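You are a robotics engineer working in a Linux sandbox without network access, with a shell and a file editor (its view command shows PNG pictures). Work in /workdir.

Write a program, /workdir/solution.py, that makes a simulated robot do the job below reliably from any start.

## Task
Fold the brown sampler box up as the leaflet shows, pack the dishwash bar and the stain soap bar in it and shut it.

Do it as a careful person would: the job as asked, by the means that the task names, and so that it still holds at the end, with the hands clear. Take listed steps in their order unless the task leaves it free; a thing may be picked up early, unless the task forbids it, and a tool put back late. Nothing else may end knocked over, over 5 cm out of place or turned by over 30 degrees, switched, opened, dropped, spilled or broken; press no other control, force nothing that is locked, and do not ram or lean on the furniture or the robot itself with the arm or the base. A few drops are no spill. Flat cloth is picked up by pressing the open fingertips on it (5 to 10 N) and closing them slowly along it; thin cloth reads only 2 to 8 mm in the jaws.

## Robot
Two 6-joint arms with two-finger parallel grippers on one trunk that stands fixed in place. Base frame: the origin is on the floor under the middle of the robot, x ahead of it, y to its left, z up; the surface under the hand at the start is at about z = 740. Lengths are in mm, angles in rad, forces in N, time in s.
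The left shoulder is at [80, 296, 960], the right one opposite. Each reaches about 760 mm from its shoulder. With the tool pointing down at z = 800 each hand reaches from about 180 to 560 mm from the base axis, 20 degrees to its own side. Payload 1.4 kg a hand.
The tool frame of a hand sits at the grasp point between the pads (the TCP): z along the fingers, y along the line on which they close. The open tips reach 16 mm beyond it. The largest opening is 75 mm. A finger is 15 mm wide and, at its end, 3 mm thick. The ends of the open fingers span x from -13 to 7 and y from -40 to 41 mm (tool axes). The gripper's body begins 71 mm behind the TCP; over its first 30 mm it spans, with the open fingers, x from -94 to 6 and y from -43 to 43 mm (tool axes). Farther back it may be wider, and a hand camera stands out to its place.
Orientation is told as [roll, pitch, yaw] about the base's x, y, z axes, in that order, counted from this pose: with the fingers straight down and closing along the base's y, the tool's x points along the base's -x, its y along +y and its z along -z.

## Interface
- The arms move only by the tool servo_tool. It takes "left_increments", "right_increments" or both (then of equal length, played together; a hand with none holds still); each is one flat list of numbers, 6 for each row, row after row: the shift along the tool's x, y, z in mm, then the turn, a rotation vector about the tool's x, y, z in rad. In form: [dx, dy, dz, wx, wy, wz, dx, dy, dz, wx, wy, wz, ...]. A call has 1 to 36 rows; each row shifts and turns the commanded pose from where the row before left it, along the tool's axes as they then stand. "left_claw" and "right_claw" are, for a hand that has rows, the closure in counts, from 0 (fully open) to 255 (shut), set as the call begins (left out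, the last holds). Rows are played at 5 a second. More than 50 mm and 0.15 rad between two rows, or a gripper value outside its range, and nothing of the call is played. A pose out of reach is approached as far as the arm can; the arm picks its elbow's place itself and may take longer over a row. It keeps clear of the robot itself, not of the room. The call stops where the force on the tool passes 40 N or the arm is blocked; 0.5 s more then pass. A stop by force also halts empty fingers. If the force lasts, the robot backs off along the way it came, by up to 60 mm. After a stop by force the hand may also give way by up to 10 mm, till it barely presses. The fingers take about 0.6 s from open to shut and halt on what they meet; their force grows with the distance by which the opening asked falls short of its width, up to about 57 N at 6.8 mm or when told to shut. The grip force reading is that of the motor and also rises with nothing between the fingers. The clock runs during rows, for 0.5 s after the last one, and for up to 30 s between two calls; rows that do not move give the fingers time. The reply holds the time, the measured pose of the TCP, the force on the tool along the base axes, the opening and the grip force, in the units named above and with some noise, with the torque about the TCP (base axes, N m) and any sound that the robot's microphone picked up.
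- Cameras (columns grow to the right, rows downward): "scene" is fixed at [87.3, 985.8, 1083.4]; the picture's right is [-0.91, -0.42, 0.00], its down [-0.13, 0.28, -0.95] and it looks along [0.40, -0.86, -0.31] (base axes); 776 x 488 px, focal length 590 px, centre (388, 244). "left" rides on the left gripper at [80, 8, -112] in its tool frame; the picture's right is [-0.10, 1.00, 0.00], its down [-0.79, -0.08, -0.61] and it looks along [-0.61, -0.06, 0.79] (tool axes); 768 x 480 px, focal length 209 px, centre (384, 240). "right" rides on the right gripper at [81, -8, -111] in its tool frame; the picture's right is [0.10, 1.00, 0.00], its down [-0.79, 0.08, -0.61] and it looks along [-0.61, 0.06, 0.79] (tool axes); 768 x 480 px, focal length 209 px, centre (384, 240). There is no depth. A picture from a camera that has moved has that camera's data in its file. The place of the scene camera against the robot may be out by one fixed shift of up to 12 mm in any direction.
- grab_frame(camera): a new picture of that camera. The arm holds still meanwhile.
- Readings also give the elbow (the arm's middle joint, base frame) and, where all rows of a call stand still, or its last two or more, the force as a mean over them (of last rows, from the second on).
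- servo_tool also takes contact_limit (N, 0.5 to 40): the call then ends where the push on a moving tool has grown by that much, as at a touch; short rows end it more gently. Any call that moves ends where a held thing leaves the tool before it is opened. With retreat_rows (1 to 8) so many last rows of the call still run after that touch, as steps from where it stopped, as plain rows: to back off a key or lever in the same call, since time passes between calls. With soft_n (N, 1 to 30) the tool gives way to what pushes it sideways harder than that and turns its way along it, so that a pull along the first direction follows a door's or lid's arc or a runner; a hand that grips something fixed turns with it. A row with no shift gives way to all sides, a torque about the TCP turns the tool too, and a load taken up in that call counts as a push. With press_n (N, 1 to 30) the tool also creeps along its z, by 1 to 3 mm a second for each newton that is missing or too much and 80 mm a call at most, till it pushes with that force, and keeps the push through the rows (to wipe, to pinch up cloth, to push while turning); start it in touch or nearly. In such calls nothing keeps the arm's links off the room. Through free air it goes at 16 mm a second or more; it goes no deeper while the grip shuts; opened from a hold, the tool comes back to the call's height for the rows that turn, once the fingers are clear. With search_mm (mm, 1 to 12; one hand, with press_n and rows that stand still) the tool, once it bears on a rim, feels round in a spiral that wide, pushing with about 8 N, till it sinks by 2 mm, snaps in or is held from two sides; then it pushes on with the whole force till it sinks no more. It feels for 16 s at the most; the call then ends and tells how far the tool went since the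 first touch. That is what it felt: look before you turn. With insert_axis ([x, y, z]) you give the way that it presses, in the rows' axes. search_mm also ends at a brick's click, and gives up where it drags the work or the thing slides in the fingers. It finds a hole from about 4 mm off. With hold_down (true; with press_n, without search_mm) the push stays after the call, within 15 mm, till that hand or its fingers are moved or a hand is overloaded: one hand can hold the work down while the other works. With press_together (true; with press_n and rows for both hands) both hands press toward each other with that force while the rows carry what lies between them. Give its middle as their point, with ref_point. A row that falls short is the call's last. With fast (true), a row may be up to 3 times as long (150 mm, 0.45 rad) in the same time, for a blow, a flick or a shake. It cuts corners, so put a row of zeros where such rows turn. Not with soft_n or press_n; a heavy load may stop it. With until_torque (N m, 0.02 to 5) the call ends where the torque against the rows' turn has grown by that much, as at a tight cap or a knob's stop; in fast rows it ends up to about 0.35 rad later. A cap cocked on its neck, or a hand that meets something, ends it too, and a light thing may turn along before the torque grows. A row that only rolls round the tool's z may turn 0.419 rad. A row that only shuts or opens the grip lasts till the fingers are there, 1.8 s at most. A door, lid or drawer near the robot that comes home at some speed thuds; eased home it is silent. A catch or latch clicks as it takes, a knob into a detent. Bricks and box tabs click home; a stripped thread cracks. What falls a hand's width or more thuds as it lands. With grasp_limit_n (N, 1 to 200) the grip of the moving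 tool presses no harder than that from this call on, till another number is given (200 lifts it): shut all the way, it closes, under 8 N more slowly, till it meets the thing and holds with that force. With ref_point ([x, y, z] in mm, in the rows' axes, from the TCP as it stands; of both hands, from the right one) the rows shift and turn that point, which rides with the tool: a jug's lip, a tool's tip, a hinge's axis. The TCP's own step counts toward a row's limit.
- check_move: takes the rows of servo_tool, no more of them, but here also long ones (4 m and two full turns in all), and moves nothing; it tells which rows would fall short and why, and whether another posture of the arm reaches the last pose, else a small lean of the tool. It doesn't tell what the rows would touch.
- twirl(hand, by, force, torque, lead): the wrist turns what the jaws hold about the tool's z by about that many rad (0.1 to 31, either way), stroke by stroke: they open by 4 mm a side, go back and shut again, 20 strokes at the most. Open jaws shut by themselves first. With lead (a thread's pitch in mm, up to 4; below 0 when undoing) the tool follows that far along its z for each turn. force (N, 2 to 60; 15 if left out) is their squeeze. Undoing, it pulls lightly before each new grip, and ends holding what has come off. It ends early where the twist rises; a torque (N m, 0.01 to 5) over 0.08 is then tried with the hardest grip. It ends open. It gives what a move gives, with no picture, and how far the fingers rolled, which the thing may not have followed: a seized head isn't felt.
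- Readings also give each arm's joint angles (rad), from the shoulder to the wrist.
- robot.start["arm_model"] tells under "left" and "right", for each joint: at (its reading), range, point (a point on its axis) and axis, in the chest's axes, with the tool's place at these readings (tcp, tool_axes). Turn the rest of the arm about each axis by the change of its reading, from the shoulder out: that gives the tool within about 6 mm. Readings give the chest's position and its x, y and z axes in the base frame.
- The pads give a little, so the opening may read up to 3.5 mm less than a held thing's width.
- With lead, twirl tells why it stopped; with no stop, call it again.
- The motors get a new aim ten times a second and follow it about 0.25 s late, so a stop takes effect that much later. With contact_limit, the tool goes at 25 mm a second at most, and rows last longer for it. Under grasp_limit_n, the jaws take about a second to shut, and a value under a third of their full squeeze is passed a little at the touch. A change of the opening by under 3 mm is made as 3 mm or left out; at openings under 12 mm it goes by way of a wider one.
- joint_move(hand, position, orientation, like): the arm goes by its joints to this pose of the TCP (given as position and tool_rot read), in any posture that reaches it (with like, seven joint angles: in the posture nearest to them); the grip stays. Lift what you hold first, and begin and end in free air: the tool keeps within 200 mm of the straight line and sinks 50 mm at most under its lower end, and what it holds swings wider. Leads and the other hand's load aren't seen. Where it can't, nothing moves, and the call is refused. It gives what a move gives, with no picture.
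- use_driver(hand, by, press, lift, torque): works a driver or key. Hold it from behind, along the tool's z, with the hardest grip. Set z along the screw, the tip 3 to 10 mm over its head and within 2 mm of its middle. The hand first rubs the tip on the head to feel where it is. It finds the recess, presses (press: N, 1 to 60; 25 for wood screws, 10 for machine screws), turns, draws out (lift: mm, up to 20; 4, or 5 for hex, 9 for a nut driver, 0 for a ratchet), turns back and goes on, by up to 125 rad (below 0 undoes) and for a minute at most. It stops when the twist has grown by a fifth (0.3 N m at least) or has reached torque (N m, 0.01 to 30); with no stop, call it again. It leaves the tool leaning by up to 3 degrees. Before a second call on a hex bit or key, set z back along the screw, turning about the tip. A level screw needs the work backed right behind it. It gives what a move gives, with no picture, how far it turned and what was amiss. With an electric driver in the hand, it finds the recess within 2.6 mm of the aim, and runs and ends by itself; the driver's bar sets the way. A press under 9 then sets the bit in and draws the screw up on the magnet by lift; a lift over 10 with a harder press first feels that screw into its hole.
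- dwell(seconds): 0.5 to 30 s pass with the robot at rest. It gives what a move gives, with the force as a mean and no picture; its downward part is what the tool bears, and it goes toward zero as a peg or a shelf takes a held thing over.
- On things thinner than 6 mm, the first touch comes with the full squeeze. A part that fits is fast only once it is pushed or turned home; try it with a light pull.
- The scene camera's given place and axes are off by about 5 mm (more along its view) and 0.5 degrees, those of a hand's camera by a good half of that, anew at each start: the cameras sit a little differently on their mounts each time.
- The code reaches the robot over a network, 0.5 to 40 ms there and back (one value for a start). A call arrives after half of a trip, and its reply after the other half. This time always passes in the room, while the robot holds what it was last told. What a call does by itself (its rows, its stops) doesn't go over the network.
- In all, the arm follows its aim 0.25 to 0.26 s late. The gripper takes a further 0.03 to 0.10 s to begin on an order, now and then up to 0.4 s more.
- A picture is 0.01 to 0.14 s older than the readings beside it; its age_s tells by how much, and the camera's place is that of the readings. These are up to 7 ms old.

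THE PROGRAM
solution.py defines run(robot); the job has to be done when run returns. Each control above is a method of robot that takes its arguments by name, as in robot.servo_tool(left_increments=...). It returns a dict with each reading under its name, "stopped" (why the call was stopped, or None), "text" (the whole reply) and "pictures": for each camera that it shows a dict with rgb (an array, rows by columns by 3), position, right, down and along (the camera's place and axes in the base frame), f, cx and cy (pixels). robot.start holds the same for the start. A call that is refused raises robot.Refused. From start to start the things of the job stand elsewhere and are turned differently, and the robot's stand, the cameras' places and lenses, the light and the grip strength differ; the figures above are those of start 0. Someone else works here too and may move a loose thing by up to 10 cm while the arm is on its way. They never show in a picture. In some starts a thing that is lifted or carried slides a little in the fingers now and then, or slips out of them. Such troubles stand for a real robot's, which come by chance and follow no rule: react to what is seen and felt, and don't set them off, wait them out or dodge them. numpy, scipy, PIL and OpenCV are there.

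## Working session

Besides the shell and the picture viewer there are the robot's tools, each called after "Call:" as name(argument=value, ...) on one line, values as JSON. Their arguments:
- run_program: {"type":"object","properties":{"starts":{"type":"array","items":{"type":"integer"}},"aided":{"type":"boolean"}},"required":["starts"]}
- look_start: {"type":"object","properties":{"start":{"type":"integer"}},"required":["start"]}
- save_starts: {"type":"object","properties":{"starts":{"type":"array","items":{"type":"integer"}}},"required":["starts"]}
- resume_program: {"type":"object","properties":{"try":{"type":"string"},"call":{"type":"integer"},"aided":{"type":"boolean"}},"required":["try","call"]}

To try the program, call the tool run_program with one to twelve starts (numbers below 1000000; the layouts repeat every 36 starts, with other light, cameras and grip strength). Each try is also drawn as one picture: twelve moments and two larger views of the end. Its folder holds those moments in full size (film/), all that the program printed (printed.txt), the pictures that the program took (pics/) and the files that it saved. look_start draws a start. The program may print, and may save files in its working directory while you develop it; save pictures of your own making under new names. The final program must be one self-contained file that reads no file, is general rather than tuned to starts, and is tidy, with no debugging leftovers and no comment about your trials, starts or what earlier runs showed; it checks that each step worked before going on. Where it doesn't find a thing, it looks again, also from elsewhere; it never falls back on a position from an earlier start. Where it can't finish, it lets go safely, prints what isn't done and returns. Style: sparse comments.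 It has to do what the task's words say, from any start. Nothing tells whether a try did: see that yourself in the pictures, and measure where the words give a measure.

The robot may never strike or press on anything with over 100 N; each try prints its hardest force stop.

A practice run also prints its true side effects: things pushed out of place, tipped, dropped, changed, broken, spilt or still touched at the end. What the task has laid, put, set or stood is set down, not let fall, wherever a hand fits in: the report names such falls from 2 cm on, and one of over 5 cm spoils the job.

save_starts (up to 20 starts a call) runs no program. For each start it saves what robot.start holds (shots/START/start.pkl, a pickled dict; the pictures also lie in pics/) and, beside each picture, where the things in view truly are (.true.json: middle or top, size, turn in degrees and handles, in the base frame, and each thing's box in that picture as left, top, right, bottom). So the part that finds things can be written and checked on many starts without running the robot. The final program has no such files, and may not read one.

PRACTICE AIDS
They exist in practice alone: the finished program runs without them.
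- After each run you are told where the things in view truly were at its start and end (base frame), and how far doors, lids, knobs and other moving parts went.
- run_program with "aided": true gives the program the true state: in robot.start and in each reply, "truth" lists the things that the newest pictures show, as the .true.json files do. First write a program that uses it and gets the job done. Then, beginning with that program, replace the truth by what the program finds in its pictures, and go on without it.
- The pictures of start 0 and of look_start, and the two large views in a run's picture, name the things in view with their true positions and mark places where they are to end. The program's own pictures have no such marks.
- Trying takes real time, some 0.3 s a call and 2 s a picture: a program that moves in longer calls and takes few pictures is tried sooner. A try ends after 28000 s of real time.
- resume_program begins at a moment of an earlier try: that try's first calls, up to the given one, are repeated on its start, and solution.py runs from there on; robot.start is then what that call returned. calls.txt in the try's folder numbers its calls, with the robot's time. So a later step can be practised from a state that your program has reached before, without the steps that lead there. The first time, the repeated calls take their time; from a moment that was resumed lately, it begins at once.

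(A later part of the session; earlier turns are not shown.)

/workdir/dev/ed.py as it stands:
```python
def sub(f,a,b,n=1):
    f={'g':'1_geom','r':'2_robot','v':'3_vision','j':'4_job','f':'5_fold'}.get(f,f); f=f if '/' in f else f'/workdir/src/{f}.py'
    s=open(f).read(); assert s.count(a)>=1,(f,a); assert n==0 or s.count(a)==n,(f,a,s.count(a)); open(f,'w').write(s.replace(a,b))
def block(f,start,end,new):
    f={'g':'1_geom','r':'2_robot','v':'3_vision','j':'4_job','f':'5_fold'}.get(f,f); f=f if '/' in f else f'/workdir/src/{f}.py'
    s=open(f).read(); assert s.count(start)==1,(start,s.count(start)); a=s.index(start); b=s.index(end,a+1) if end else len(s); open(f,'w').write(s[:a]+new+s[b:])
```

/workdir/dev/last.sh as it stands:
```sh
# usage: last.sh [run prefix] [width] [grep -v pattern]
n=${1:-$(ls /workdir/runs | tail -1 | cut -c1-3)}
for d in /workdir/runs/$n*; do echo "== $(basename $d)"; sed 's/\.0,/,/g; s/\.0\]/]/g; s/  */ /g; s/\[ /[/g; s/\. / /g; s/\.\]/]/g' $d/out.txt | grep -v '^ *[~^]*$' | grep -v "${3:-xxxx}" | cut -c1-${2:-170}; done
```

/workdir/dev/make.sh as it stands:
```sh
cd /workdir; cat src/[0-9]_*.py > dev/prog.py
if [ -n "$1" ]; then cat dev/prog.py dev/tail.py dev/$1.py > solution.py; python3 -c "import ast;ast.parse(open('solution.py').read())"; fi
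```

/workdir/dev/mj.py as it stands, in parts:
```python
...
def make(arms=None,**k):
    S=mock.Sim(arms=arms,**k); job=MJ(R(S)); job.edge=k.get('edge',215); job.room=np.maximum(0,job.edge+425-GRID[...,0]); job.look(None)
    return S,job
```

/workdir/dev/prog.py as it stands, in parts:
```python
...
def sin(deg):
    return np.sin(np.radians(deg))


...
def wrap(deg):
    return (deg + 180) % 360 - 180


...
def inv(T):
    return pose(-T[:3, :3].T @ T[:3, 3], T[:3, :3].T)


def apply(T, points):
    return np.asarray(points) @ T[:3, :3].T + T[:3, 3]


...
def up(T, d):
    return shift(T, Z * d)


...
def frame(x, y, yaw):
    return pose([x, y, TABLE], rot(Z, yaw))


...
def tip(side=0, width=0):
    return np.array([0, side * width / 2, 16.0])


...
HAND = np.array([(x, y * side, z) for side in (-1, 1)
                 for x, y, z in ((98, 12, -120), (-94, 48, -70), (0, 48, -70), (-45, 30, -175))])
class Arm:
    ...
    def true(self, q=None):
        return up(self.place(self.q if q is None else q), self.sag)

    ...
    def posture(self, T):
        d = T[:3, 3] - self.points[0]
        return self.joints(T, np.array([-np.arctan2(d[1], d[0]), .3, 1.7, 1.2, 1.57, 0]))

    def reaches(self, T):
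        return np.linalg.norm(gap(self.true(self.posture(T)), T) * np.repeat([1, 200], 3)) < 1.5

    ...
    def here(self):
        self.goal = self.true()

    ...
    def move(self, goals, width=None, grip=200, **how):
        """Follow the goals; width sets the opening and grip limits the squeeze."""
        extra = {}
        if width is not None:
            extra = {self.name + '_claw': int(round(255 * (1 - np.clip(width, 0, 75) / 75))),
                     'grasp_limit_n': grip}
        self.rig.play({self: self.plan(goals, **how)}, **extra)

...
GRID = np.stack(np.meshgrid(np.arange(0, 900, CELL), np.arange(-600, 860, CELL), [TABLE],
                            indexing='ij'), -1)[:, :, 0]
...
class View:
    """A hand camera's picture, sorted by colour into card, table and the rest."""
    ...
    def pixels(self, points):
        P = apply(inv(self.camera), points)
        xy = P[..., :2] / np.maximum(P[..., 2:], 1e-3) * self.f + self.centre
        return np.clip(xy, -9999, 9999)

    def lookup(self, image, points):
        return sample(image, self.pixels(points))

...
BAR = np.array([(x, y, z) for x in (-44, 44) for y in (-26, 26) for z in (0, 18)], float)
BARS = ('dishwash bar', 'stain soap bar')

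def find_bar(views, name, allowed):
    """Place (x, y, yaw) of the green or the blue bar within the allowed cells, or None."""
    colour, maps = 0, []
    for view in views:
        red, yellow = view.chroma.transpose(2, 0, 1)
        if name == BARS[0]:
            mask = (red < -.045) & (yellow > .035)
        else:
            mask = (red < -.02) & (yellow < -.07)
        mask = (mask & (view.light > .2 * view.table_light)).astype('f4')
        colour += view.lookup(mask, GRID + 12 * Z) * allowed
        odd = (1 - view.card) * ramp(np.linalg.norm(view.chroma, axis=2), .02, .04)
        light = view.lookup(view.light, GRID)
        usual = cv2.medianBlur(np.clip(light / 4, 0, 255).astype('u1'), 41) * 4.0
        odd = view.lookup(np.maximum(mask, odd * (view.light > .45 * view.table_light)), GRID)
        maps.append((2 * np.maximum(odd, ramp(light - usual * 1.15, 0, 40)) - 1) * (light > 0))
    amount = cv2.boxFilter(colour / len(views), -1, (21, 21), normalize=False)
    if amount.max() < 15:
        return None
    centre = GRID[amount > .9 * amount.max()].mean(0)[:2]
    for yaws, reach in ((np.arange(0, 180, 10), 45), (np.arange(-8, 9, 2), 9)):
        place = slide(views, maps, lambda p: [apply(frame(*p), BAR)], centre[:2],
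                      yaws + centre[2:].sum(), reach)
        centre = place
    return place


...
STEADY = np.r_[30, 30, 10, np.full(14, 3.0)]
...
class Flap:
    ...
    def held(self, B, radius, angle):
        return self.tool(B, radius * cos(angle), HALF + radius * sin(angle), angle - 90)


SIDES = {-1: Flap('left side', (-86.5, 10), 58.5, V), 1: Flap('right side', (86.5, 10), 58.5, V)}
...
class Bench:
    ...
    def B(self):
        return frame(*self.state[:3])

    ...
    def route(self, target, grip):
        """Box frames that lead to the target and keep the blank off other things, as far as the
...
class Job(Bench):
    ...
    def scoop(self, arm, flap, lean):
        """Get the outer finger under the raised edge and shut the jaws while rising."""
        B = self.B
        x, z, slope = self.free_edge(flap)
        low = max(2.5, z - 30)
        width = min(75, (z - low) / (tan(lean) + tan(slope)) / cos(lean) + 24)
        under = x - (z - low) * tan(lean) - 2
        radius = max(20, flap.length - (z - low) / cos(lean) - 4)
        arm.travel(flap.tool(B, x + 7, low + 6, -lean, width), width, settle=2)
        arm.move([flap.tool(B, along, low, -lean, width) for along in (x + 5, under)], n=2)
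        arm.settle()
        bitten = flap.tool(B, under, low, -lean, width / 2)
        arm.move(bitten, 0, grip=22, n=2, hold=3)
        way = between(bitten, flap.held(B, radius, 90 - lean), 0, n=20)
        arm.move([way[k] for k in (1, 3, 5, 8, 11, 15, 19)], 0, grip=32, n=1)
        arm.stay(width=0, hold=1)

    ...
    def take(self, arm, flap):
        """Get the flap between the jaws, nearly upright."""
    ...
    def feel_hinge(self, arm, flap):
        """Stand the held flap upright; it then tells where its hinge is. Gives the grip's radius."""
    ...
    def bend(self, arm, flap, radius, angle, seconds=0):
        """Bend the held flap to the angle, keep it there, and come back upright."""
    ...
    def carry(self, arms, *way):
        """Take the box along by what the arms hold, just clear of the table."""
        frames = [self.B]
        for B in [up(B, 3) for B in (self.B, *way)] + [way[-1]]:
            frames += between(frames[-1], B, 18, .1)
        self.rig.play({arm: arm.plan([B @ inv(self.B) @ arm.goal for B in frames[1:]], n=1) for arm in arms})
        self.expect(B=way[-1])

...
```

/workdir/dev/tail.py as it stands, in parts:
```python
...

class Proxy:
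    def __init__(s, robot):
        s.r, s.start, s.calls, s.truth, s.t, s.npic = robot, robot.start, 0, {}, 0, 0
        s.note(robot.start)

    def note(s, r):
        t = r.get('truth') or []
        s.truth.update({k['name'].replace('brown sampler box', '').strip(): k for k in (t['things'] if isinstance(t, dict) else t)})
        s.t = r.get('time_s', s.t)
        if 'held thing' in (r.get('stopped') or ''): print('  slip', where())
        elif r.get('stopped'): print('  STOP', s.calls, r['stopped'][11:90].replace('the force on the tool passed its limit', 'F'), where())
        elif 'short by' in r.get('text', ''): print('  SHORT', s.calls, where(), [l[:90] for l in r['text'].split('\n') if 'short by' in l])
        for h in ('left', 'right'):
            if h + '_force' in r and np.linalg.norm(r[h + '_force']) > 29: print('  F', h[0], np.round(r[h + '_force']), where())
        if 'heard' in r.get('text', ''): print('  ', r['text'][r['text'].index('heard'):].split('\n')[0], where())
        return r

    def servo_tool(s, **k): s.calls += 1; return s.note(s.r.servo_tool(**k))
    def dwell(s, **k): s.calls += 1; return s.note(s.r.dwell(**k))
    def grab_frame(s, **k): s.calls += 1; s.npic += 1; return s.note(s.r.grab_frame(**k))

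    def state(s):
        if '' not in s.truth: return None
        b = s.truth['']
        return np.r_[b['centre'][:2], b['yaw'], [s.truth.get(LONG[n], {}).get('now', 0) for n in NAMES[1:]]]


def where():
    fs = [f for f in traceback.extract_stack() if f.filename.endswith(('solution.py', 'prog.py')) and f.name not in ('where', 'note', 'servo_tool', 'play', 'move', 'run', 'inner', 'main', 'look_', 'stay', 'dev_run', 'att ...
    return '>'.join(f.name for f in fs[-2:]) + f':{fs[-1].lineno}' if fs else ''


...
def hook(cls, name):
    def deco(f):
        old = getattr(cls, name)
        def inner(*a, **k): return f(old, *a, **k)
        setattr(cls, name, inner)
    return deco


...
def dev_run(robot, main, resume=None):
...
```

View /workdir/runs/046_start2/film.png

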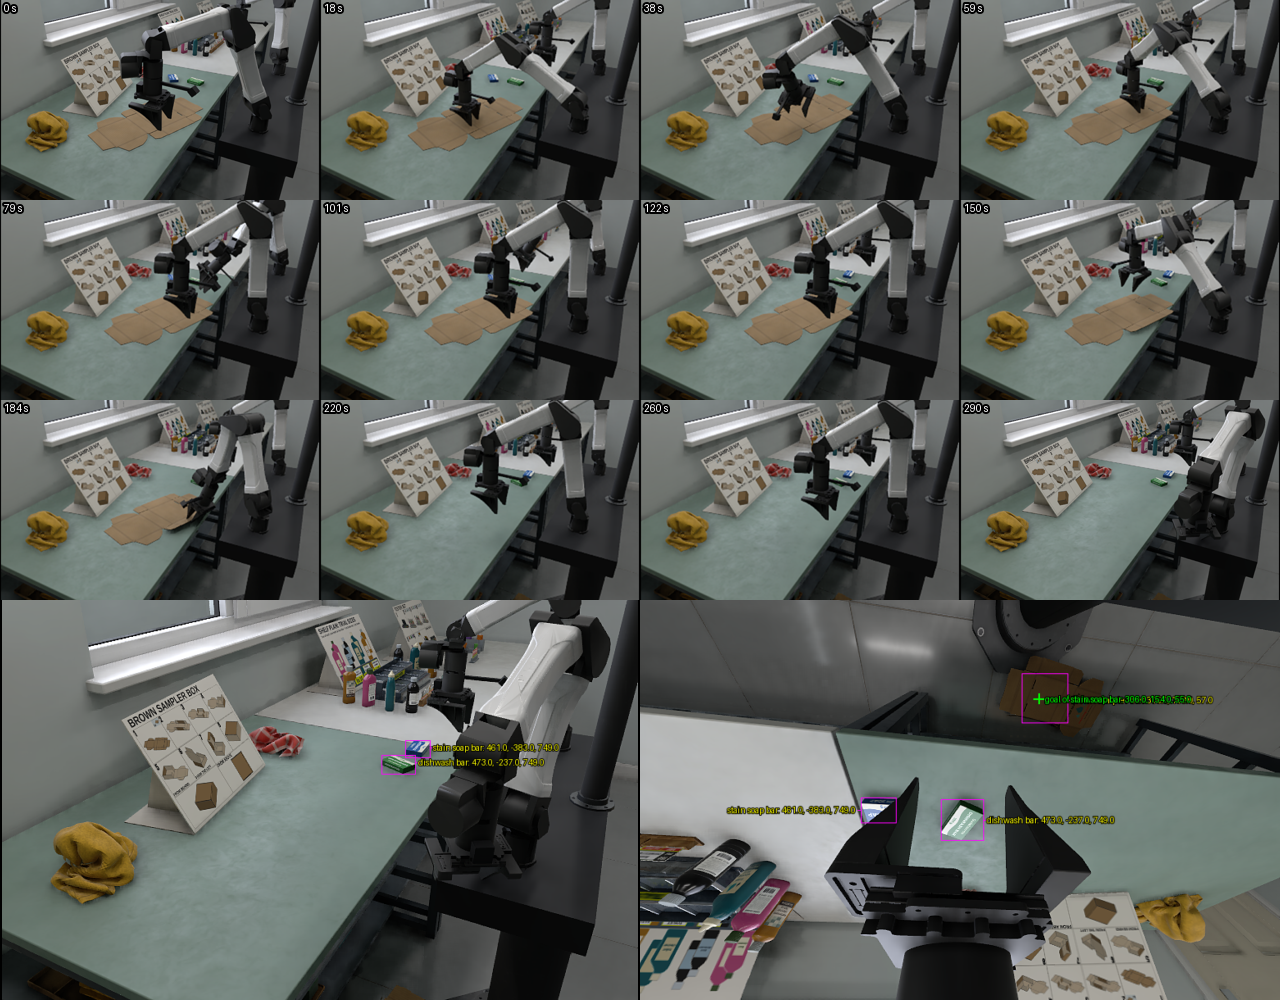

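```bash
cd /workdir; sh dev/last.sh 046_start2/ 130 | sed -n 5,24p; echo; sh dev/last.sh 046_start7/ 150 | tail -28 | head -20; ls runs/046_start2/film runs/046_start2/pics | head -40 | tr '\n' ' '
```

```text
== mark_c114.pkl
== mark_c140.pkl
== mark_c148.pkl
== mark_c159.pkl
== mark_c178.pkl
== mark_c189.pkl
== mark_c20.pkl
== mark_c84.pkl
== mark_c99.pkl
== mark_end.pkl
== mark_prepare.pkl
== mark_tidy_bars.pkl
== out.txt
== pics
== printed.txt
== room.png
== solution.py

== mark_c560.pkl
== mark_c566.pkl
== mark_c581.pkl
== mark_c601.pkl
== mark_c614.pkl
== mark_c620.pkl
== mark_c631.pkl
== mark_c650.pkl
== mark_c671.pkl
== mark_c681.pkl
== mark_c694.pkl
== mark_c713.pkl
== mark_c717.pkl
== mark_c740.pkl
== mark_end.pkl
== mark_fold_ears.pkl
== mark_fold_front.pkl
== mark_fold_lid.pkl
== mark_fold_sides.pkl
== mark_pack.pkl
runs/046_start2/film: 00_0s.png 01_18s.png 02_38s.png 03_59s.png 04_79s.png 05_101s.png 06_122s.png 07_150s.png 08_184s.png 09_220s.png 10_260s.png 11_290s.png  runs/046_start2/pics: 000_left.json 000_left.png 000_right.json 000_right.png 000_scene.json 000_scene.png 003_left.json 003_left.png 006_left.json 006_left.png 008_left.json 008_left.png 011_left.json 011_left.png 022_left.json 022_left.png 024_left.json 024_left.png 027_left.json 027_left.png 029_left.json 029_left.png 032_left.json 032_left.png 035_left.json sed: can't read /workdir/runs/046_start2/calls.txt/out.txt: Not a directory
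sed: can't read /workdir/runs/046_start2/film/out.txt: No such file or directory
sed: can't read /workdir/runs/046_start2/film.png/out.txt: Not a directory
sed: can't read /workdir/runs/046_start2/log.pkl/out.txt: Not a directory
sed: can't read /workdir/runs/046_start2/mark_c114.pkl/out.txt: Not a directory
sed: can't read /workdir/runs/046_start2/mark_c140.pkl/out.txt: Not a directory
sed: can't read /workdir/runs/046_start2/mark_c148.pkl/out.txt: Not a directory
sed: can't read /workdir/runs/046_start2/mark_c159.pkl/out.txt: Not a directory
sed: can't read /workdir/runs/046_start2/mark_c178.pkl/out.txt: Not a directory
sed: can't read /workdir/runs/046_start2/mark_c189.pkl/out.txt: Not a directory
sed: can't read /workdir/runs/046_start2/mark_c20.pkl/out.txt: Not a directory
sed: can't read /workdir/runs/046_start2/mark_c84.pkl/out.txt: Not a directory
sed: can't read /workdir/runs/046_start2/mark_c99.pkl/out.txt: Not a directory
sed: can't read /workdir/runs/046_start2/mark_end.pkl/out.txt: Not a directory
sed: can't read /workdir/runs/046_start2/mark_prepare.pkl/out.txt: Not a directory
sed: can't read /workdir/runs/046_start2/mark_tidy_bars.pkl/out.txt: Not a directory
sed: can't read /workdir/runs/046_start2/out.txt/out.txt: Not a directory
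sed: can't read /workdir/runs/046_start2/pics/out.txt: No such file or directory
sed: can't read /workdir/runs/046_start2/printed.txt/out.txt: Not a directory
sed: can't read /workdir/runs/046_start2/room.png/out.txt: Not a directory
sed: can't read /workdir/runs/046_start2/solution.py/out.txt: Not a directory
sed: can't read /workdir/runs/046_start7/calls.txt/out.txt: Not a directory
sed: can't read /workdir/runs/046_start7/film/out.txt: No such file or directory
sed: can't read /workdir/runs/046_start7/film.png/out.txt: Not a directory
sed: can't read /workdir/runs/046_start7/log.pkl/out.txt: Not a directory
sed: can't read /workdir/runs/046_start7/mark_c108.pkl/out.txt: Not a directory
sed: can't read /workdir/runs/046_start7/mark_c119.pkl/out.txt: Not a directory
sed: can't read /workdir/runs/046_start7/mark_c134.pkl/out.txt: Not a directory
sed: can't read /workdir/runs/046_start7/mark_c156.pkl/out.txt: Not a directory
sed: can't read /workdir/runs/046_start7/mark_c160.pkl/out.txt: Not a directory
sed: can't read /workdir/runs/046_start7/mark_c171.pkl/out.txt: Not a directory
sed: can't read /workdir/runs/046_start7/mark_c187.pkl/out.txt: Not a directory
sed: can't read /workdir/runs/046_start7/mark_c20.pkl/out.txt: Not a directory
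sed: can't read /workdir/runs/046_start7/mark_c209.pkl/out.txt: Not a directory
sed: can't read /workdir/runs/046_start7/mark_c214.pkl/out.txt: Not a directory
sed: can't read /workdir/runs/046_start7/mark_c229.pkl/out.txt: Not a directory
sed: can't read /workdir/runs/046_start7/mark_c237.pkl/out.txt: Not a directory
sed: can't read /workdir/runs/046_start7/mark_c246.pkl/out.txt: Not a directory
sed: can't read /workdir/runs/046_start7/mark_c256.pkl/out.txt: Not a directory
sed: can't read /workdir/runs/046_start7/mark_c264.pkl/out.txt: Not a directory
sed: can't read /workdir/runs/046_start7/mark_c273.pkl/out.txt: Not a directory
sed: can't read /workdir/runs/046_start7/mark_c280.pkl/out.txt: Not a directory
sed: can't read /workdir/runs/046_start7/mark_c290.pkl/out.txt: Not a directory
sed: can't read /workdir/runs/046_start7/mark_c298.pkl/out.txt: Not a directory
sed: can't read /workdir/runs/046_start7/mark_c307.pkl/out.txt: Not a directory
sed: can't read /workdir/runs/046_start7/mark_c31.pkl/out.txt: Not a directory
sed: can't read /workdir/runs/046_start7/mark_c317.pkl/out.txt: Not a directory
sed: can't read /workdir/runs/046_start7/mark_c325.pkl/out.txt: Not a directory
sed: can't read /workdir/runs/046_start7/mark_c334.pkl/out.txt: Not a directory
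sed: can't read /workdir/runs/046_start7/mark_c341.pkl/out.txt: Not a directory
sed: can't read /workdir/runs/046_start7/mark_c358.pkl/out.txt: Not a directory
sed: can't read /workdir/runs/046_start7/mark_c374.pkl/out.txt: Not a directory
sed: can't read /workdir/runs/046_start7/mark_c390.pkl/out.txt: Not a directory
sed: can't read /workdir/runs/046_start7/mark_c404.pkl/out.txt: Not a directory
sed: can't read /workdir/runs/046_start7/mark_c416.pkl/out.txt: Not a directory
sed: can't read /workdir/runs/046_start7/mark_c441.pkl/out.txt: Not a directory
sed: can't read /workdir/runs/046_start7/mark_c446.pkl/out.txt: Not a directory
sed: can't read /workdir/runs/046_start7/mark_c462.pkl/out.txt: Not a directory
sed: can't read /workdir/runs/046_start7/mark_c471.pkl/out.txt: Not a directory
sed: can't read /workdir/runs/046_start7/mark_c487.pkl/out.txt: Not a directory
sed: can't read /workdir/runs/046_start7/mark_c512.pkl/out.txt: Not a directory
sed: can't read /workdir/runs/046_start7/mark_c518.pkl/out.txt: Not a directory
sed: can't read /workdir/runs/046_start7/mark_c534.pkl/out.txt: Not a directory
sed: can't read /workdir/runs/046_start7/mark_c560.pkl/out.txt: Not a directory
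sed: can't read /workdir/runs/046_start7/mark_c566.pkl/out.txt: Not a directory
sed: can't read /workdir/runs/046_start7/mark_c581.pkl/out.txt: Not a directory
sed: can't read /workdir/runs/046_start7/mark_c601.pkl/out.txt: Not a directory
sed: can't read /workdir/runs/046_start7/mark_c614.pkl/out.txt: Not a directory
sed: can't read /workdir/runs/046_start7/mark_c620.pkl/out.txt: Not a directory
sed: can't read /workdir/runs/046_start7/mark_c631.pkl/out.txt: Not a directory
sed: can't read /workdir/runs/046_start7/mark_c650.pkl/out.txt: Not a directory
sed: can't read /workdir/runs/046_start7/mark_c671.pkl/out.txt: Not a directory
sed: can't read /workdir/runs/046_start7/mark_c681.pkl/out.txt: Not a directory
sed: can't read /workdir/runs/046_start7/mark_c694.pkl/out.txt: Not a directory
sed: can't read /workdir/runs/046_start7/mark_c713.pkl/out.txt: Not a directory
sed: can't read /workdir/runs/046_start7/mark_c717.pkl/out.txt: Not a directory
sed: can't read /workdir/runs/046_start7/mark_c740.pkl/out.txt: Not a directory
sed: can't read /workdir/runs/046_start7/mark_end.pkl/out.txt: Not a directory
sed: can't read /workdir/runs/046_start7/mark_fold_ears.pkl/out.txt: Not a directory
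sed: can't read /workdir/runs/046_start7/mark_fold_front.pkl/out.txt: Not a directory
sed: can't read /workdir/runs/046_start7/mark_fold_lid.pkl/out.txt: Not a directory
sed: can't read /workdir/runs/046_start7/mark_fold_sides.pkl/out.txt: Not a directory
sed: can't read /workdir/runs/046_start7/mark_pack.pkl/out.txt: Not a directory
sed: can't read /workdir/runs/046_start7/mark_prepare.pkl/out.txt: Not a directory
sed: can't read /workdir/runs/046_start7/mark_shut.pkl/out.txt: Not a directory
sed: can't read /workdir/runs/046_start7/mark_tidy_bars.pkl/out.txt: Not a directory
sed: can't read /workdir/runs/046_start7/out.txt/out.txt: Not a directory
sed: can't read /workdir/runs/046_start7/pics/out.txt: No such file or directory
sed: can't read /workdir/runs/046_start7/printed.txt/out.txt: Not a directory
sed: can't read /workdir/runs/046_start7/room.png/out.txt: Not a directory
sed: can't read /workdir/runs/046_start7/solution.py/out.txt: Not a directory
```

```bash
cd /workdir; sed -i 's|for d in /workdir/runs/$n\*; do|for d in $([ -d /workdir/runs/$n ] \&\& echo /workdir/runs/$n \|\| echo /workdir/runs/$n*); do|' dev/last.sh; sh dev/last.sh 046_start2 130 2>/dev/null | sed -n 2,24p; echo; sh dev/last.sh 046_start7 150 2>/dev/null | tail -24 | head -14
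```

```text
study l t12 [51, 160, 175, 185] chi [1, 1, 2, 1] [507 196.4 -23.7] [500 200 -23]
edge 316.0 true 310.0
L1 c20 t26 bring q0.97 [472 134 -22] e[-1.2 -0.9 0.4] 
study l t54 [60, 142, 132, 152, 161, 172, 123] chi [4, 2, 2, 1, 4, 7, 4, 10, 5, 3, 4] [471.1 135.7 -22 ] [467 138 -22]
sag l 1.4
study r t89 [160, 192, 122, 185, 135, 149, 94] chi [4, 2, 2, 1, 4, 7, 4, 10, 5, 3, 4, 2, 3, 5, 9, 4, 0, 4] [470 133.6 -22.3] [467 
edge 316.0 true 313.0
MARK prepare c54 t89 pics20 real52 cpu6
bar dish [492 -240 172] err [-1.9 -0.5 2.3] c 58
bar stai [644 -228 126] err [9.1 -3.7 1.3] c 64
bar dish [472 -240 160] err [-1.8 1.4 3.3] c 75
bar stai [460 -388 90] err [-1 -0.7 -1.7] c 79
MARK tidy_bars c79 t120 pics29 real72 cpu7
L4 c84 t129 fold_side q0.98 [470 134 -22] e[0.1 -0 -0.1] 
L5 c99 t152 take q0.98 [467 135 -22] e[0.1 0.4 -0.1] LS10(-1)
L6 c114 t176 take q0.98 [468 136 -22] e[1 0.9 0.1] LS19(-1)
 felt r40 w2.0 [-2.6 4 ]
 heard: thud fold_side>rise:363
L7 c136 t217 fold_side q0.00 [344 164 13] e[35.4 14.8 -159.6] LS88(+1) LB-12(+4) LF-11(+3)
L8 c140 t222 fold_side q0.90 [168 264 -1] e[-139.9 114.3 -174.7] LS88(-2) LB-12(+4) LF-11(+3)
 SHORT 141 fold_sides>fold_side:1163 ['left hand out of reach, approached as far as the arm can: row 13 (row 13: the arm would me'
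L9 c144 t228 fold_side q0.79 [170 320 -1] e[-138.2 170.3 -174.8] 
L10 c148 t233 fold_side q0.86 [124 376 39] e[-184.1 226.4 -134.7] 

MARK fold_lid c626 t916 pics118 real739 cpu29
L47 c631 t922 look_inside q0.94 [360 41 0] e[2 -1.1 0.6] TOP75(+7)
inside {}
bar dish [340 -264 0] err [7.5 -1.9 4.4] c 635
L48 c650 t952 look_inside q0.93 [360 41 0] e[2.3 -1.1 0.5] RF90(+9) TOP75(+7)
inside {}
bar dish [392 40 90] err [2.9 4.4 0.4] c 654
 slip pack>pack_bar:1504
L49 c667 t980 look_inside q0.80 [364 -16 -2] e[4.7 30.8 0.8] RF90(+7) TOP74(+10) BK30(+6) RW98(+7)
L50 c671 t986 look_inside q0.96 [363 -48 -2] e[3.3 -0.9 0.7] LF90(+9) TOP74(+8) RW98(+14)
inside {'dish': (array([30.1, -31.1, 1.6]), array([5.7, -2.5, 12 ]))}
L51 c681 t1006 look_inside q0.93 [362 -47 -2] e[2.4 0.4 0.8] TOP74(+6) RW98(+7)
inside {'dish': (array([27 , -28.4, 1.5]), array([2.8, -0.5, 12 ]))}
L52 c694 t1022 look_inside q0.92 [363 -47 -1] e[3.1 0.3 0.9] TOP74(+6) RW98(+8)
```

```bash
cd /workdir; ls runs/046_start5/pics/*right.png | tail -14 | tr '\n' ' '; cat > dev/show.py <<'EOF'
import sys,cv2,numpy as np
ims=[cv2.imread('/workdir/runs/'+p.replace(':','/pics/')+'.png') for p in sys.argv[2:]]
c=int(sys.argv[1]); ims=[cv2.resize(i,(1400//c,875//c) if c>1 else (768,480),interpolation=cv2.INTER_AREA) for i in ims]; ims+=[ims[0]*0]*(-len(ims)%c)
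cv2.imwrite('/workdir/dev/v.png',np.vstack([np.hstack(ims[i:i+c]) for i in range(0,len(ims),c)]))
EOF
ls runs/046_start7/pics/6[45]*png
```

```text
runs/046_start5/pics/090_right.png runs/046_start5/pics/093_right.png runs/046_start5/pics/095_right.png runs/046_start5/pics/097_right.png runs/046_start5/pics/107_right.png runs/046_start5/pics/109_right.png runs/046_start5/pics/111_right.png runs/046_start5/pics/113_right.png runs/046_start5/pics/116_right.png runs/046_start5/pics/125_right.png runs/046_start5/pics/127_right.png runs/046_start5/pics/129_right.png runs/046_start5/pics/131_right.png runs/046_start5/pics/134_right.png runs/046_start7/pics/652_left.png
runs/046_start7/pics/654_left.png
```

```bash
cd /workdir; cat > dev/pic.py <<'EOF'
import glob,json,cv2,numpy as np,sys
def files(run):
    d=glob.glob(f'/workdir/runs/{run}*')[0] if '_start' not in run else f'/workdir/runs/{run}'
    calls=[int(l.split()[0]) for l in open(d+'/calls.txt') if 'grab_frame' in l]
    fs=sorted((f for f in glob.glob(d+'/pics/*.png') if '/000_' not in f),key=lambda f:int(f.split('/')[-1].split('_')[0]))
    return dict(zip(calls[-len(fs):],fs))
def load(f):
    j=json.load(open(f[:-4]+'.json')); j['rgb']=cv2.imread(f)[...,::-1]; return j
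if __name__=='__main__':
    ims=[]
    for a in sys.argv[2:]:
        run,cs=a.split(':'); F=files(run)
        for c in cs.split(','):
            k=max(k for k in F if k<=int(c)); im=cv2.imread(F[k]); cv2.putText(im,f'{run} c{k}',(5,20),0,.7,(0,255,255),2); ims.append(im)
    c=int(sys.argv[1]); w=min(768,1400//c); ims=[cv2.resize(i,(w,w*5//8),interpolation=cv2.INTER_AREA) for i in ims]; ims+=[ims[0]*0]*(-len(ims)%c)
    cv2.imwrite('/workdir/dev/v.png',np.vstack([np.hstack(ims[i:i+c]) for i in range(0,len(ims),c)]))
EOF
rm dev/show.py; grep grab runs/046_start5/calls.txt | sed -n 19,25p | tr '\n' ' '; python3 dev/pic.py 2 046_start7:650 046_start5:60,62,65
```

```text
52 83.7 s grab_frame 54 87.2 s grab_frame 56 92.0 s grab_frame 58 93.6 s grab_frame 60 95.3 s grab_frame 62 96.9 s grab_frame 64 98.9 s grab_frame 
```

View /workdir/dev/v.png

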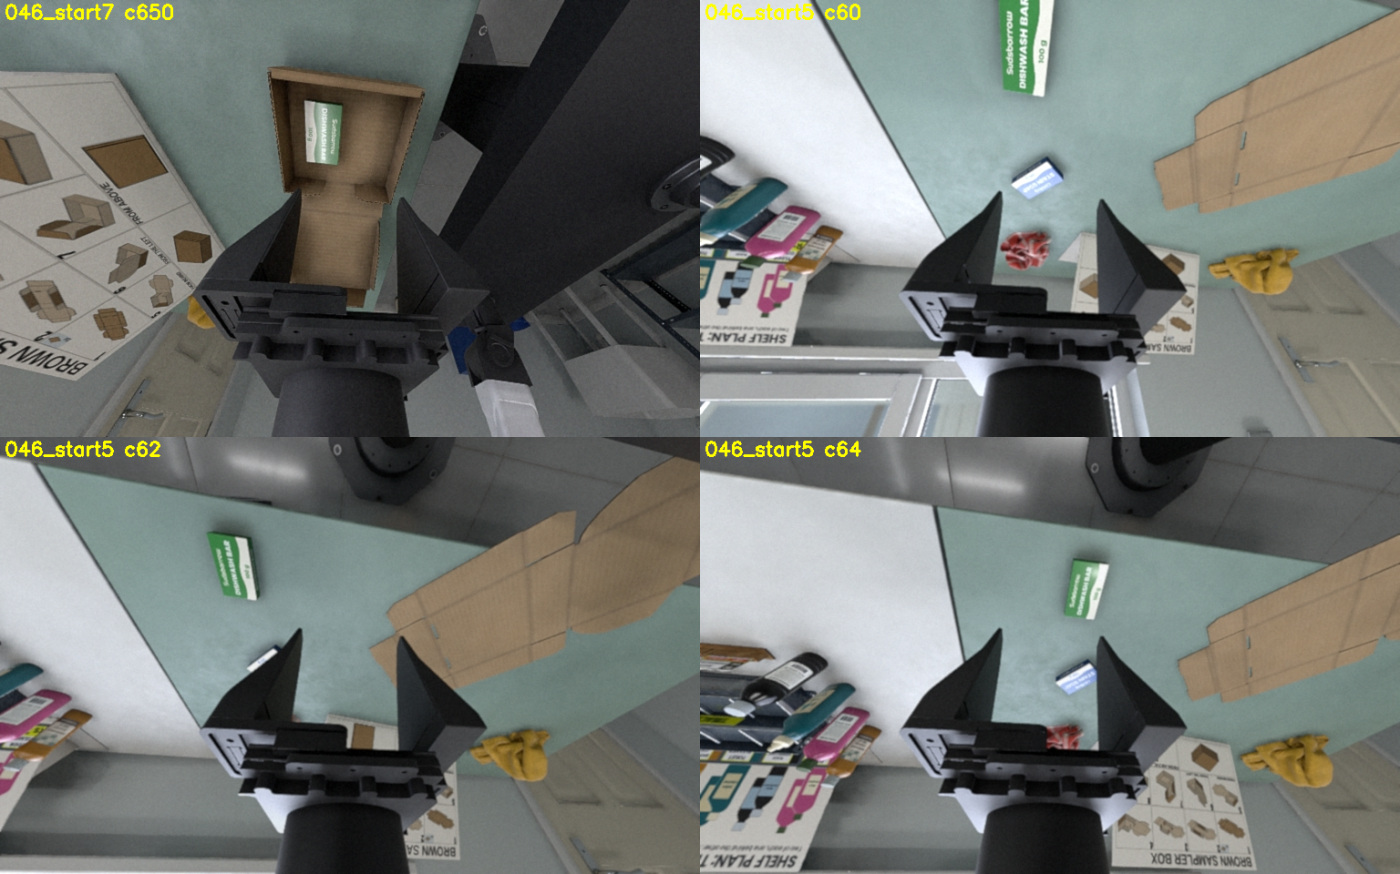

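```bash
cd /workdir; cat runs/046_start5/pics/131_right.json | cut -c1-600; echo; ls shots/5 shots/5/pics; python3 - <<'EOF'
import json
t=json.load(open('/workdir/shots/5/pics/000_right.true.json')); t=t['things'] if isinstance(t,dict) else t
print([k for k in t if 'bar' in k['name']])
EOF
```

```text
{"position": [244.2, -112.6, 1058.8], "right": [-0.1003, 0.995, 0.0027], "down": [0.7751, 0.0765, 0.6272], "along": [0.6238, 0.065, -0.7789], "f": 208.6, "cx": 384.0, "cy": 240.0, "age_s": 0.026}

shots/5:
pics
start.pkl

shots/5/pics:
000_left.json
000_left.png
000_left.true.json
000_right.json
000_right.png
000_right.true.json
000_scene.json
000_scene.png
000_scene.true.json
[{'name': 'dishwash bar', 'centre': [348.0, -279.0, 749.0], 'size': [88.0, 52.0, 18.0], 'yaw': -180.0, 'tilt': 0, 'foot_top_z': [740.0, 758.0], 'box': [332, 113, 367, 177]}, {'name': 'stain soap bar', 'centre': [540.0, -249.0, 749.0], 'size': [88.0, 52.0, 18.0], 'yaw': -45.0, 'tilt': 0, 'foot_top_z': [740.0, 758.0], 'box': [335, 220, 381, 258]}]
```

```bash
cd /workdir/dev; cat > t3.py <<'EOF'
import sys,glob,json; from prog import *; import pic
np.set_printoptions(precision=3,suppress=True,linewidth=200)
class A:
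    q=0; errors=np.zeros(18)
    def chain(s,q): return (np.eye(4),)
    def place(s,q): return np.eye(4)
def truth(n):
    t=json.load(open(f'/workdir/shots/{n}/pics/000_right.true.json')); t=t['things'] if isinstance(t,dict) else t
    return {k['name']:k for k in t if k['name'] in BARS}
data=[]
for n in range(36): data.append((f'/workdir/shots/{n}/pics/000_right.png',truth(n)))
for run in '043_start4 043_start12 046_start2 046_start5 046_start7 046_start25'.split():
    F=pic.files(run); r=[f for f in F.values() if 'right' in f]
    data+=[(f,truth(int(run.split('start')[1]))) for f in r[:(16 if run.endswith('t5') else 11)]]
if __name__=='__main__':
    out={n:[] for n in BARS}; crops={n:[] for n in BARS}
    for f,t in data:
        v=View(A(),pic.load(f))
        for n,k in t.items():
            c=v.pixels(np.array([k['centre']]))[0].round().astype(int); d=np.linalg.norm(k['centre']-v.camera[:3,3]); r=int(75*v.f/d)
            if not(20<c[0]<748 and 20<c[1]<215) or d>520: continue
            sl=np.s_[max(0,c[1]-r):c[1]+r,max(0,c[0]-r):c[0]+r]; ch=v.chroma[sl].reshape(-1,2); L=v.light[sl].ravel()/v.table_light
            ok=(L>.3)&(ch[:,0]<.035); ch=ch[ok]; s=(ch[:,1]-ch[:,0]) if n==BARS[0] else -ch[:,1]
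            m=int(900*(v.f/d)**2*.7); i=np.argsort(-s)[:m]
            out[n].append(np.r_[np.median(ch[i],0),s[i[-1]],np.median(L[ok][i])]); crops[n].append(cv2.resize(v.rgb[sl].astype('u1'),(100,100)))
    rows=[]
    for n in BARS:
        o=np.array(out[n]); i=np.argsort(o[:,2]); print(n,len(o)); print(o[i[[0,1,2,3,4,6,8,10,14,20,-20,-1]]]); rows.append(np.hstack([crops[n][k] for k in i[[0,1,2,3,4,6,8,10,14,20,-20,-1]]]))
    cv2.imwrite('v.png',np.vstack(rows)[...,::-1])
EOF
python3 t3.py
```

```text
dishwash bar 57
[[-0.053  0.053  0.073  0.513]
 [-0.079  0.08   0.117  0.847]
 [-0.082  0.084  0.132  0.839]
 [-0.095  0.095  0.151  0.829]
 [-0.117  0.117  0.159  0.792]
 [-0.079  0.1    0.164  0.884]
 [-0.096  0.111  0.178  0.85 ]
 [-0.103  0.111  0.184  0.823]
 [-0.118  0.13   0.199  0.846]
 [-0.134  0.145  0.262  0.788]
 [-0.191  0.196  0.363  0.681]
 [-0.212  0.212  0.401  0.614]]
stain soap bar 23
[[-0.004 -0.073  0.058  0.65 ]
 [ 0.007 -0.089  0.077  1.261]
 [ 0.008 -0.091  0.079  1.351]
 [ 0.009 -0.094  0.084  1.393]
 [-0.001 -0.119  0.108  1.127]
 [-0.002 -0.121  0.111  1.122]
 [-0.024 -0.146  0.131  0.972]
 [-0.046 -0.162  0.144  0.875]
 [-0.05  -0.17   0.162  0.918]
 [-0.094 -0.2    0.194  0.33 ]
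 [ 0.009 -0.094  0.084  1.393]
 [-0.107 -0.222  0.218  0.759]]
```

View /workdir/dev/v.png

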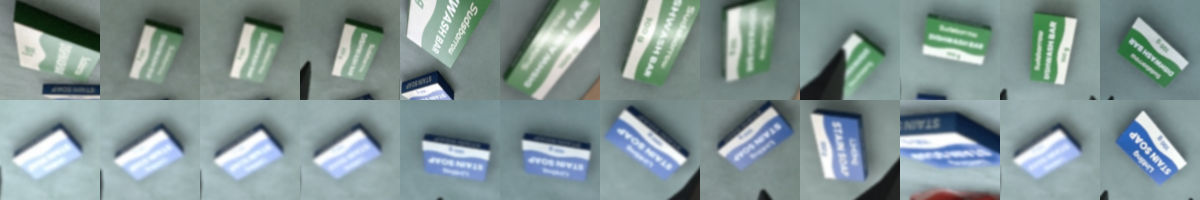

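```bash
cd /workdir/dev; python3 - <<'EOF'
from ed import *
sub('v',"""        if name == BARS[0]:
            mask = (red < -.045) & (yellow > .035)
        else:
            mask = (red < -.02) & (yellow < -.07)
        mask = (mask & (view.light > .2 * view.table_light)).astype('f4')
""","""        hue, strength = np.degrees(np.arctan2(yellow, red)), np.hypot(red, yellow)
        mask = (abs(wrap(hue - BAR_HUES[name])) < 28) & (strength > .05)
        mask = (mask & (view.light > .25 * view.table_light)).astype('f4')
""")
sub('v',"BARS = ('dishwash bar', 'stain soap bar')","BAR_HUES = {'dishwash bar': 127, 'stain soap bar': -100}\nBARS = list(BAR_HUES)")
sub('v',"    if amount.max() < 15:","    if amount.max() < 20:")
EOF
sh make.sh; cat > t2.py <<'EOF'
from t3 import *
def amount(v,name,allowed):
    red, yellow = v.chroma.transpose(2, 0, 1)
    hue, strength = np.degrees(np.arctan2(yellow, red)), np.hypot(red, yellow)
    mask = ((abs(wrap(hue - BAR_HUES[name])) < 28) & (strength > .05) & (v.light > .25 * v.table_light)).astype('f4')
    return cv2.boxFilter(v.lookup(mask, GRID + 12 * Z) * allowed, -1, (21, 21), normalize=False)
res={n:[] for n in BARS}
for f,t in data:
    v=View(A(),pic.load(f)); allowed=(abs(GRID[...,0]-480)<260)&(abs(GRID[...,1]+130)<340)
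    for n,k in t.items():
        c=v.pixels(np.array([k['centre']]))[0]; d=np.linalg.norm(k['centre']-v.camera[:3,3]); vis=20<c[0]<748 and 20<c[1]<215 and d<520
        a=amount(v,n,allowed); near=np.linalg.norm(GRID[...,:2]-k['centre'][:2],axis=2)
        res[n].append((int(a[near<60].max()) if vis else 999,int(a[near>150].max()),f[9:-4].replace('pics/','')))
for n in BARS: print(n,sorted(r[0] for r in res[n])[:10],[(r[1],r[0],r[2]) for r in sorted(res[n],key=lambda r:-r[1])[:5]])
F=pic.files('046_start7')
for c in (631,650,713,717):
    v=View(A(),pic.load(F[c])); allowed=np.linalg.norm(GRID[...,:2]-[360,0],axis=2)<130; print(c,[int(amount(v,n,allowed).max()) for n in BARS],v.table_light, v.chroma[110:170,360:368].mean((0,1)))
EOF
python3 t2.py
```

```text
dishwash bar [28, 41, 64, 72, 78, 95, 107, 112, 114, 116] [(0, 999, 'shots/0/000_right'), (0, 107, 'shots/1/000_right'), (0, 999, 'shots/2/000_right'), (0, 191, 'shots/3/000_right'), (0, 187, 'shots/4/000_right')]
stain soap bar [61, 130, 144, 166, 180, 185, 190, 197, 198, 203] [(436, 999, 'runs/043_start12/057_right'), (307, 999, 'runs/046_start2/067_right'), (265, 999, 'runs/043_start12/065_right'), (71, 999, 'shots/26/000_right'), (63, 999, 'shots/6/000_right')]
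631 [0, 0] 395.69775 [0.096 0.055]
650 [49, 0] 352.1462 [-0.009  0.042]
713 [124, 205] 379.04462 [-0.019  0.037]
717 [167, 191] 386.61176 [ 0.002 -0.004]
```

```bash
cd /workdir/dev; cat > t2.py <<'EOF'
from mj import *
S,job=make(); arm=job.left
for su in (-1,1):
  flap=SIDES[su]; print('side',su)
  for yaw in (-45,-30,-15,0,15,30,40):
    row=[]
    for y in (60,130,200,260):
        ok=[x for x in range(270,480,10) if all(arm.reaches(T) and apply(T,HAND)[:,0].min()>140 and abs(arm.posture(T)[5])<1.98 for T in (flap.held(frame(x,y,yaw),40,a) for a in (90,153)))]
        row.append((y,(min(ok),max(ok)) if ok else None))
    print(yaw,'com+%d'%(-68*sin(yaw)),row)
EOF
python3 t2.py
```

```text
side -1
-45 com+48 [(60, None), (130, None), (200, None), (260, None)]
-30 com+33 [(60, None), (130, None), (200, None), (260, (300, 310))]
-15 com+17 [(60, None), (130, None), (200, None), (260, None)]
0 com+0 [(60, None), (130, None), (200, (280, 280)), (260, (280, 290))]
15 com+-17 [(60, None), (130, (280, 280)), (200, (280, 290)), (260, (280, 300))]
30 com+-33 [(60, (280, 320)), (130, (280, 320)), (200, (280, 320)), (260, (280, 310))]
40 com+-43 [(60, (290, 360)), (130, (290, 350)), (200, (290, 340)), (260, (290, 330))]
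side 1
-45 com+48 [(60, (320, 440)), (130, (380, 470)), (200, (380, 470)), (260, None)]
-30 com+33 [(60, (280, 430)), (130, (370, 470)), (200, (410, 470)), (260, (410, 470))]
-15 com+17 [(60, (280, 420)), (130, (280, 460)), (200, (400, 470)), (260, (420, 470))]
0 com+0 [(60, (280, 420)), (130, (280, 460)), (200, (340, 470)), (260, (400, 470))]
15 com+-17 [(60, (270, 430)), (130, (270, 460)), (200, (270, 470)), (260, (340, 470))]
30 com+-33 [(60, (270, 440)), (130, (270, 470)), (200, (270, 470)), (260, (270, 470))]
40 com+-43 [(60, (270, 460)), (130, (270, 470)), (200, (270, 470)), (260, (270, 470))]
```

```bash
cd /workdir; cat > dev/m1.py <<'EOF'


def peek(job, tag, cam='left'):
    p = job.rig.robot; p.grab_frame(camera=cam); p.grab_frame(camera='scene'); b = p.truth['']
    print(tag, p.calls, b['centre'], b['yaw'], b.get('tilt'), job.state[:3], job.left.width, job.right.width, 'tip', apply(job.left.true(), tip()))
for name in ('carry', 'bend', 'feel_hinge'):
    hook(Job, name)(lambda old, job, *a, name=name: (old(job, *a), peek(job, name))[0])
def main(job):
    job.spread = STEADY.copy()
    flap = SIDES[-1]; arm = job.left
    job.take(arm, flap); radius = job.feel_hinge(arm, flap)
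    _, way, share = job.route((340, 125, 38), inv(job.B) @ arm.goal); print(share, [np.round(B[:2, 3]) for B in way[::3]])
    job.carry([arm], *way); job.bend(arm, flap, radius, 147, 10); job.carry([arm], frame(362, 130, 15))
    arm.here(); arm.move(arm.goal, 40, n=2); peek(job, 'open'); arm.move([arm.goal, up(arm.goal, 55)]); peek(job, 'up')
def run(robot): dev_run(robot, main, '046_start2/mark_c114')
EOF
sh dev/make.sh m1
```

```text
(no output)
```

Call:
resume_program(try="046_start2", call=114, aided=true)

```text
start 2: the program ran to its end; ended at 183 s after 6 calls; force stops 1, the hardest at 40 N; side effects: none; picture: runs/047_start2/film.png
truly, at the start (base frame, mm): brown sampler box middle [500.0, 200.0, 741.0], turned -23.0 degrees; dishwash bar middle [493.0, -235.0, 749.0], turned -10.0 degrees; brown sampler box inside top [501.0, 202.0, 743.0], turned -23.0 degrees; stain soap bar middle [634.0, -219.0, 749.0], turned -55.0 degrees; brown sampler box left lid wing middle [491.0, 444.0, 741.0], turned to 0.0 degrees (shut 90.0, open 0.0); brown sampler box left back ear middle [437.0, 345.0, 741.0], turned to 0.0 degrees (shut 90.0, open 0.0); brown sampler box left side middle [394.0, 246.0, 741.0], turned to -0.0 degrees (shut 90.0, open 0.0); brown sampler box lid middle [586.0, 399.0, 741.0], turned to 0.0 degrees (shut 90.0, open 0.0); brown sampler box lid flap middle [625.0, 492.0, 741.0], turned to 0.0 degrees (shut 90.0, open 0.0); brown sampler box back wall middle [544.0, 302.0, 741.0], turned to -0.0 degrees (shut 90.0, open 0.0); brown sampler box left front ear middle [351.0, 147.0, 741.0], turned to -0.0 degrees (shut 90.0, open 0.0)
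truly, at the end (base frame, mm): brown sampler box middle [464.0, 139.0, 741.0], turned -22.0 degrees; dishwash bar middle [473.0, -237.0, 749.0], turned -23.0 degrees; brown sampler box inside top [465.0, 141.0, 743.0], turned -22.0 degrees; stain soap bar middle [461.0, -383.0, 749.0], turned -88.0 degrees; brown sampler box left side middle [358.0, 181.0, 751.0], turned to 18.7 degrees (shut 90.0, open 0.0); brown sampler box left back ear middle [398.0, 281.0, 751.0], turned to 0.2 degrees (shut 90.0, open 0.0); brown sampler box left front ear middle [319.0, 81.0, 751.0], turned to 0.0 degrees (shut 90.0, open 0.0); brown sampler box back wall middle [505.0, 242.0, 742.0], turned to 0.1 degrees (shut 90.0, open 0.0); brown sampler box front wall middle [423.0, 36.0, 742.0], turned to 0.1 degrees (shut 90.0, open 0.0); brown sampler box wall top middle [411.0, 6.0, 742.0], turned to -0.1 degrees (shut 90.0, open 0.0); brown sampler box left lid wing middle [449.0, 382.0, 742.0], turned to 0.1 degrees (shut 90.0, open 0.0); brown sampler box inner wall middle [400.0, -24.0, 742.0], turned to -0.0 degrees (shut 90.0, open 0.0); brown sampler box lid middle [544.0, 340.0, 742.0], turned to -0.2 degrees (shut 90.0, open 0.0); brown sampler box right side middle [572.0, 96.0, 742.0], turned to 0.3 degrees (shut 90.0, open 0.0); brown sampler box right back ear middle [611.0, 196.0, 742.0], turned to 0.3 degrees (shut 90.0, open 0.0); brown sampler box right front ear middle [532.0, -4.0, 742.0], turned to 0.1 degrees (shut 90.0, open 0.0)
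truly, parts that move: brown sampler box left lid wing turns from 90 (shut) to 0 (open) degrees: 0 at the start, 0 to 0.1 on the way, 0.1 at the end; brown sampler box left back ear turns from 90 (shut) to 0 (open) degrees: 0 at the start, 0 to 0.2 on the way, 0.2 at the end; brown sampler box left side turns from 90 (shut) to 0 (open) degrees: -0 at the start, -0 to 41.4 on the way, 18.7 at the end; brown sampler box lid turns from 90 (shut) to 0 (open) degrees: 0 at the start, -0.2 to 0 on the way, -0.2 at the end; brown sampler box lid flap turns from 90 (shut) to 0 (open) degrees: 0 at the start, 0 to 0 on the way, 0 at the end; brown sampler box back wall turns from 90 (shut) to 0 (open) degrees: -0 at the start, -0 to 0.1 on the way, 0.1 at the end; brown sampler box left front ear turns from 90 (shut) to 0 (open) degrees: -0 at the start, -0 to -0 on the way, 0 at the end; brown sampler box inner wall turns from 90 (shut) to 0 (open) degrees: 0 at the start, 0 to 0 on the way, -0 at the end
```

```bash
cd /workdir; sh dev/last.sh "" 170 2>&1 | head -30
```

```text
== 047_start2
 STOP 120 row 2 (left hand): F at 40 N (the readings take>scoop:1085
GAVE UP an arm was held up
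MARK end c120 t183 pics0 real2 cpu0
```

```bash
cd /workdir/dev; python3 - <<'EOF'
from ed import *
sub('f',"arm.move(bitten, 0, grip=22, n=2, hold=3)","arm.move(bitten, 0, grip=14, n=2, hold=3)")
sub('f',"0, grip=32, n=1)","0, grip=22, n=1)")
sub('/workdir/dev/tail.py',"        if 'heard' in r.get","        if TRACE and where().split(':')[0].split('>')[-1] in TRACE: print('   ', s.calls, where(), *[(np.round(r[h + '_force']), r[h + '_gripper_width']) for h in TRACE[-1]])\n        if 'heard' in r.get")
sub('/workdir/dev/tail.py',"class Proxy:","TRACE = []\n\n\nclass Proxy:")
sub('/workdir/dev/m1.py',"def main(job):","TRACE = ['scoop', ['left']]\ndef main(job):")
EOF
cd ..; sh dev/make.sh m1
```

```text
(no output)
```

Call:
resume_program(try="046_start2", call=114, aided=true)

```text
start 2: the program ran to its end; ended at 214 s after 30 calls; force stops 0; side effects: sampler inner is still touched; picture: runs/048_start2/film.png
truly, at the start (base frame, mm): brown sampler box middle [500.0, 200.0, 741.0], turned -23.0 degrees; dishwash bar middle [493.0, -235.0, 749.0], turned -10.0 degrees; brown sampler box inside top [501.0, 202.0, 743.0], turned -23.0 degrees; stain soap bar middle [634.0, -219.0, 749.0], turned -55.0 degrees; brown sampler box left lid wing middle [491.0, 444.0, 741.0], turned to 0.0 degrees (shut 90.0, open 0.0); brown sampler box left back ear middle [437.0, 345.0, 741.0], turned to 0.0 degrees (shut 90.0, open 0.0); brown sampler box left side middle [394.0, 246.0, 741.0], turned to -0.0 degrees (shut 90.0, open 0.0); brown sampler box lid middle [586.0, 399.0, 741.0], turned to 0.0 degrees (shut 90.0, open 0.0); brown sampler box lid flap middle [625.0, 492.0, 741.0], turned to 0.0 degrees (shut 90.0, open 0.0); brown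 sampler box back wall middle [544.0, 302.0, 741.0], turned to -0.0 degrees (shut 90.0, open 0.0); brown sampler box left front ear middle [351.0, 147.0, 741.0], turned to -0.0 degrees (shut 90.0, open 0.0)
truly, at the end (base frame, mm): brown sampler box middle [224.0, 218.0, 86.0], turned 141.0 degrees; dishwash bar middle [473.0, -237.0, 749.0], turned -23.0 degrees; brown sampler box inside top [225.0, 219.0, 84.0], turned 141.0 degrees; stain soap bar middle [461.0, -383.0, 749.0], turned -88.0 degrees
truly, parts that move: brown sampler box left lid wing turns from 90 (shut) to 0 (open) degrees: 0 at the start, 0 to 0.1 on the way, 0.1 at the end; brown sampler box left back ear turns from 90 (shut) to 0 (open) degrees: 0 at the start, -27 to 0.2 on the way, -12.1 at the end; brown sampler box left side turns from 90 (shut) to 0 (open) degrees: -0 at the start, -0 to 147.5 on the way, 99.3 at the end; brown sampler box lid turns from 90 (shut) to 0 (open) degrees: 0 at the start, -1.7 to 0 on the way, -1.6 at the end; brown sampler box lid flap turns from 90 (shut) to 0 (open) degrees: 0 at the start, 0 to 0 on the way, 0 at the end; brown sampler box back wall turns from 90 (shut) to 0 (open) degrees: -0 at the start, -0.1 to 0.1 on the way, 0 at the end; brown sampler box left front ear turns from 90 (shut) to 0 (open) degrees: -0 at the start, -26.7 to -0 on the way, -11.9 at the end; brown sampler box front wall turns from 90 (shut) to 0 (open) degrees: 0.1 at the start, -0.8 to 0.1 on the way, -0.8 at the end
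```

```bash
cd /workdir; sh dev/last.sh "" 170 2>&1 | sed 's/array(//g' | head -30
```

```text
== 048_start2
 115 take>scoop:1081 ([0., 0., 2]), 50.0)
 116 take>scoop:1081 ([-2., 1., 3]), 50.0)
 117 take>scoop:1081 ([2., -3., -3]), 50.0)
 118 take>scoop:1082 ([-9., 4., 16]), 50.0)
 119 take>scoop:1083 ([-13., 2., 19]), 50.3)
 120 take>scoop:1085 ([-3., -1., 5]), 30.3)
 121 take>scoop:1087 ([-1., -0., 2]), 6.1)
 122 take>scoop:1088 ([-1., 0., 5]), 2.0)
 felt r42 w2.0 [-12.1 3 ]
feel_hinge 126 [490, 131, 741] -21.0 0 [482.1 132.5 -22.2] 2.0 75.1 tip [405.9 174.5 783.2]
1.0 [[482., 132]), [477., 125]), [461., 120]), [428., 119]), [379., 122])]
carry 129 [344, 141, 743] 39.0 4 [340 125 38] 2.0 75.1 tip [263.5 90.9 785 ]
bend 135 [331, 126, 744] 39.0 7 [340 125 38] 2.0 75.1 tip [255.2 81.6 782.2]
carry 138 [308, 151, 742] 32.0 3 [362 130 15] 3.4 75.1 tip [236.3 118.7 785.3]
open 141 [210, 150, 309] 127.0 116 [362 130 15] 40.5 75.1 tip [235.7 122.2 784.5]
 heard: thud 
up 144 [224, 218, 86] 141.0 163 [362 130 15] 40.5 75.1 tip [235.9 119.8 837.1]
MARK end c144 t214 pics12 real33 cpu1
```

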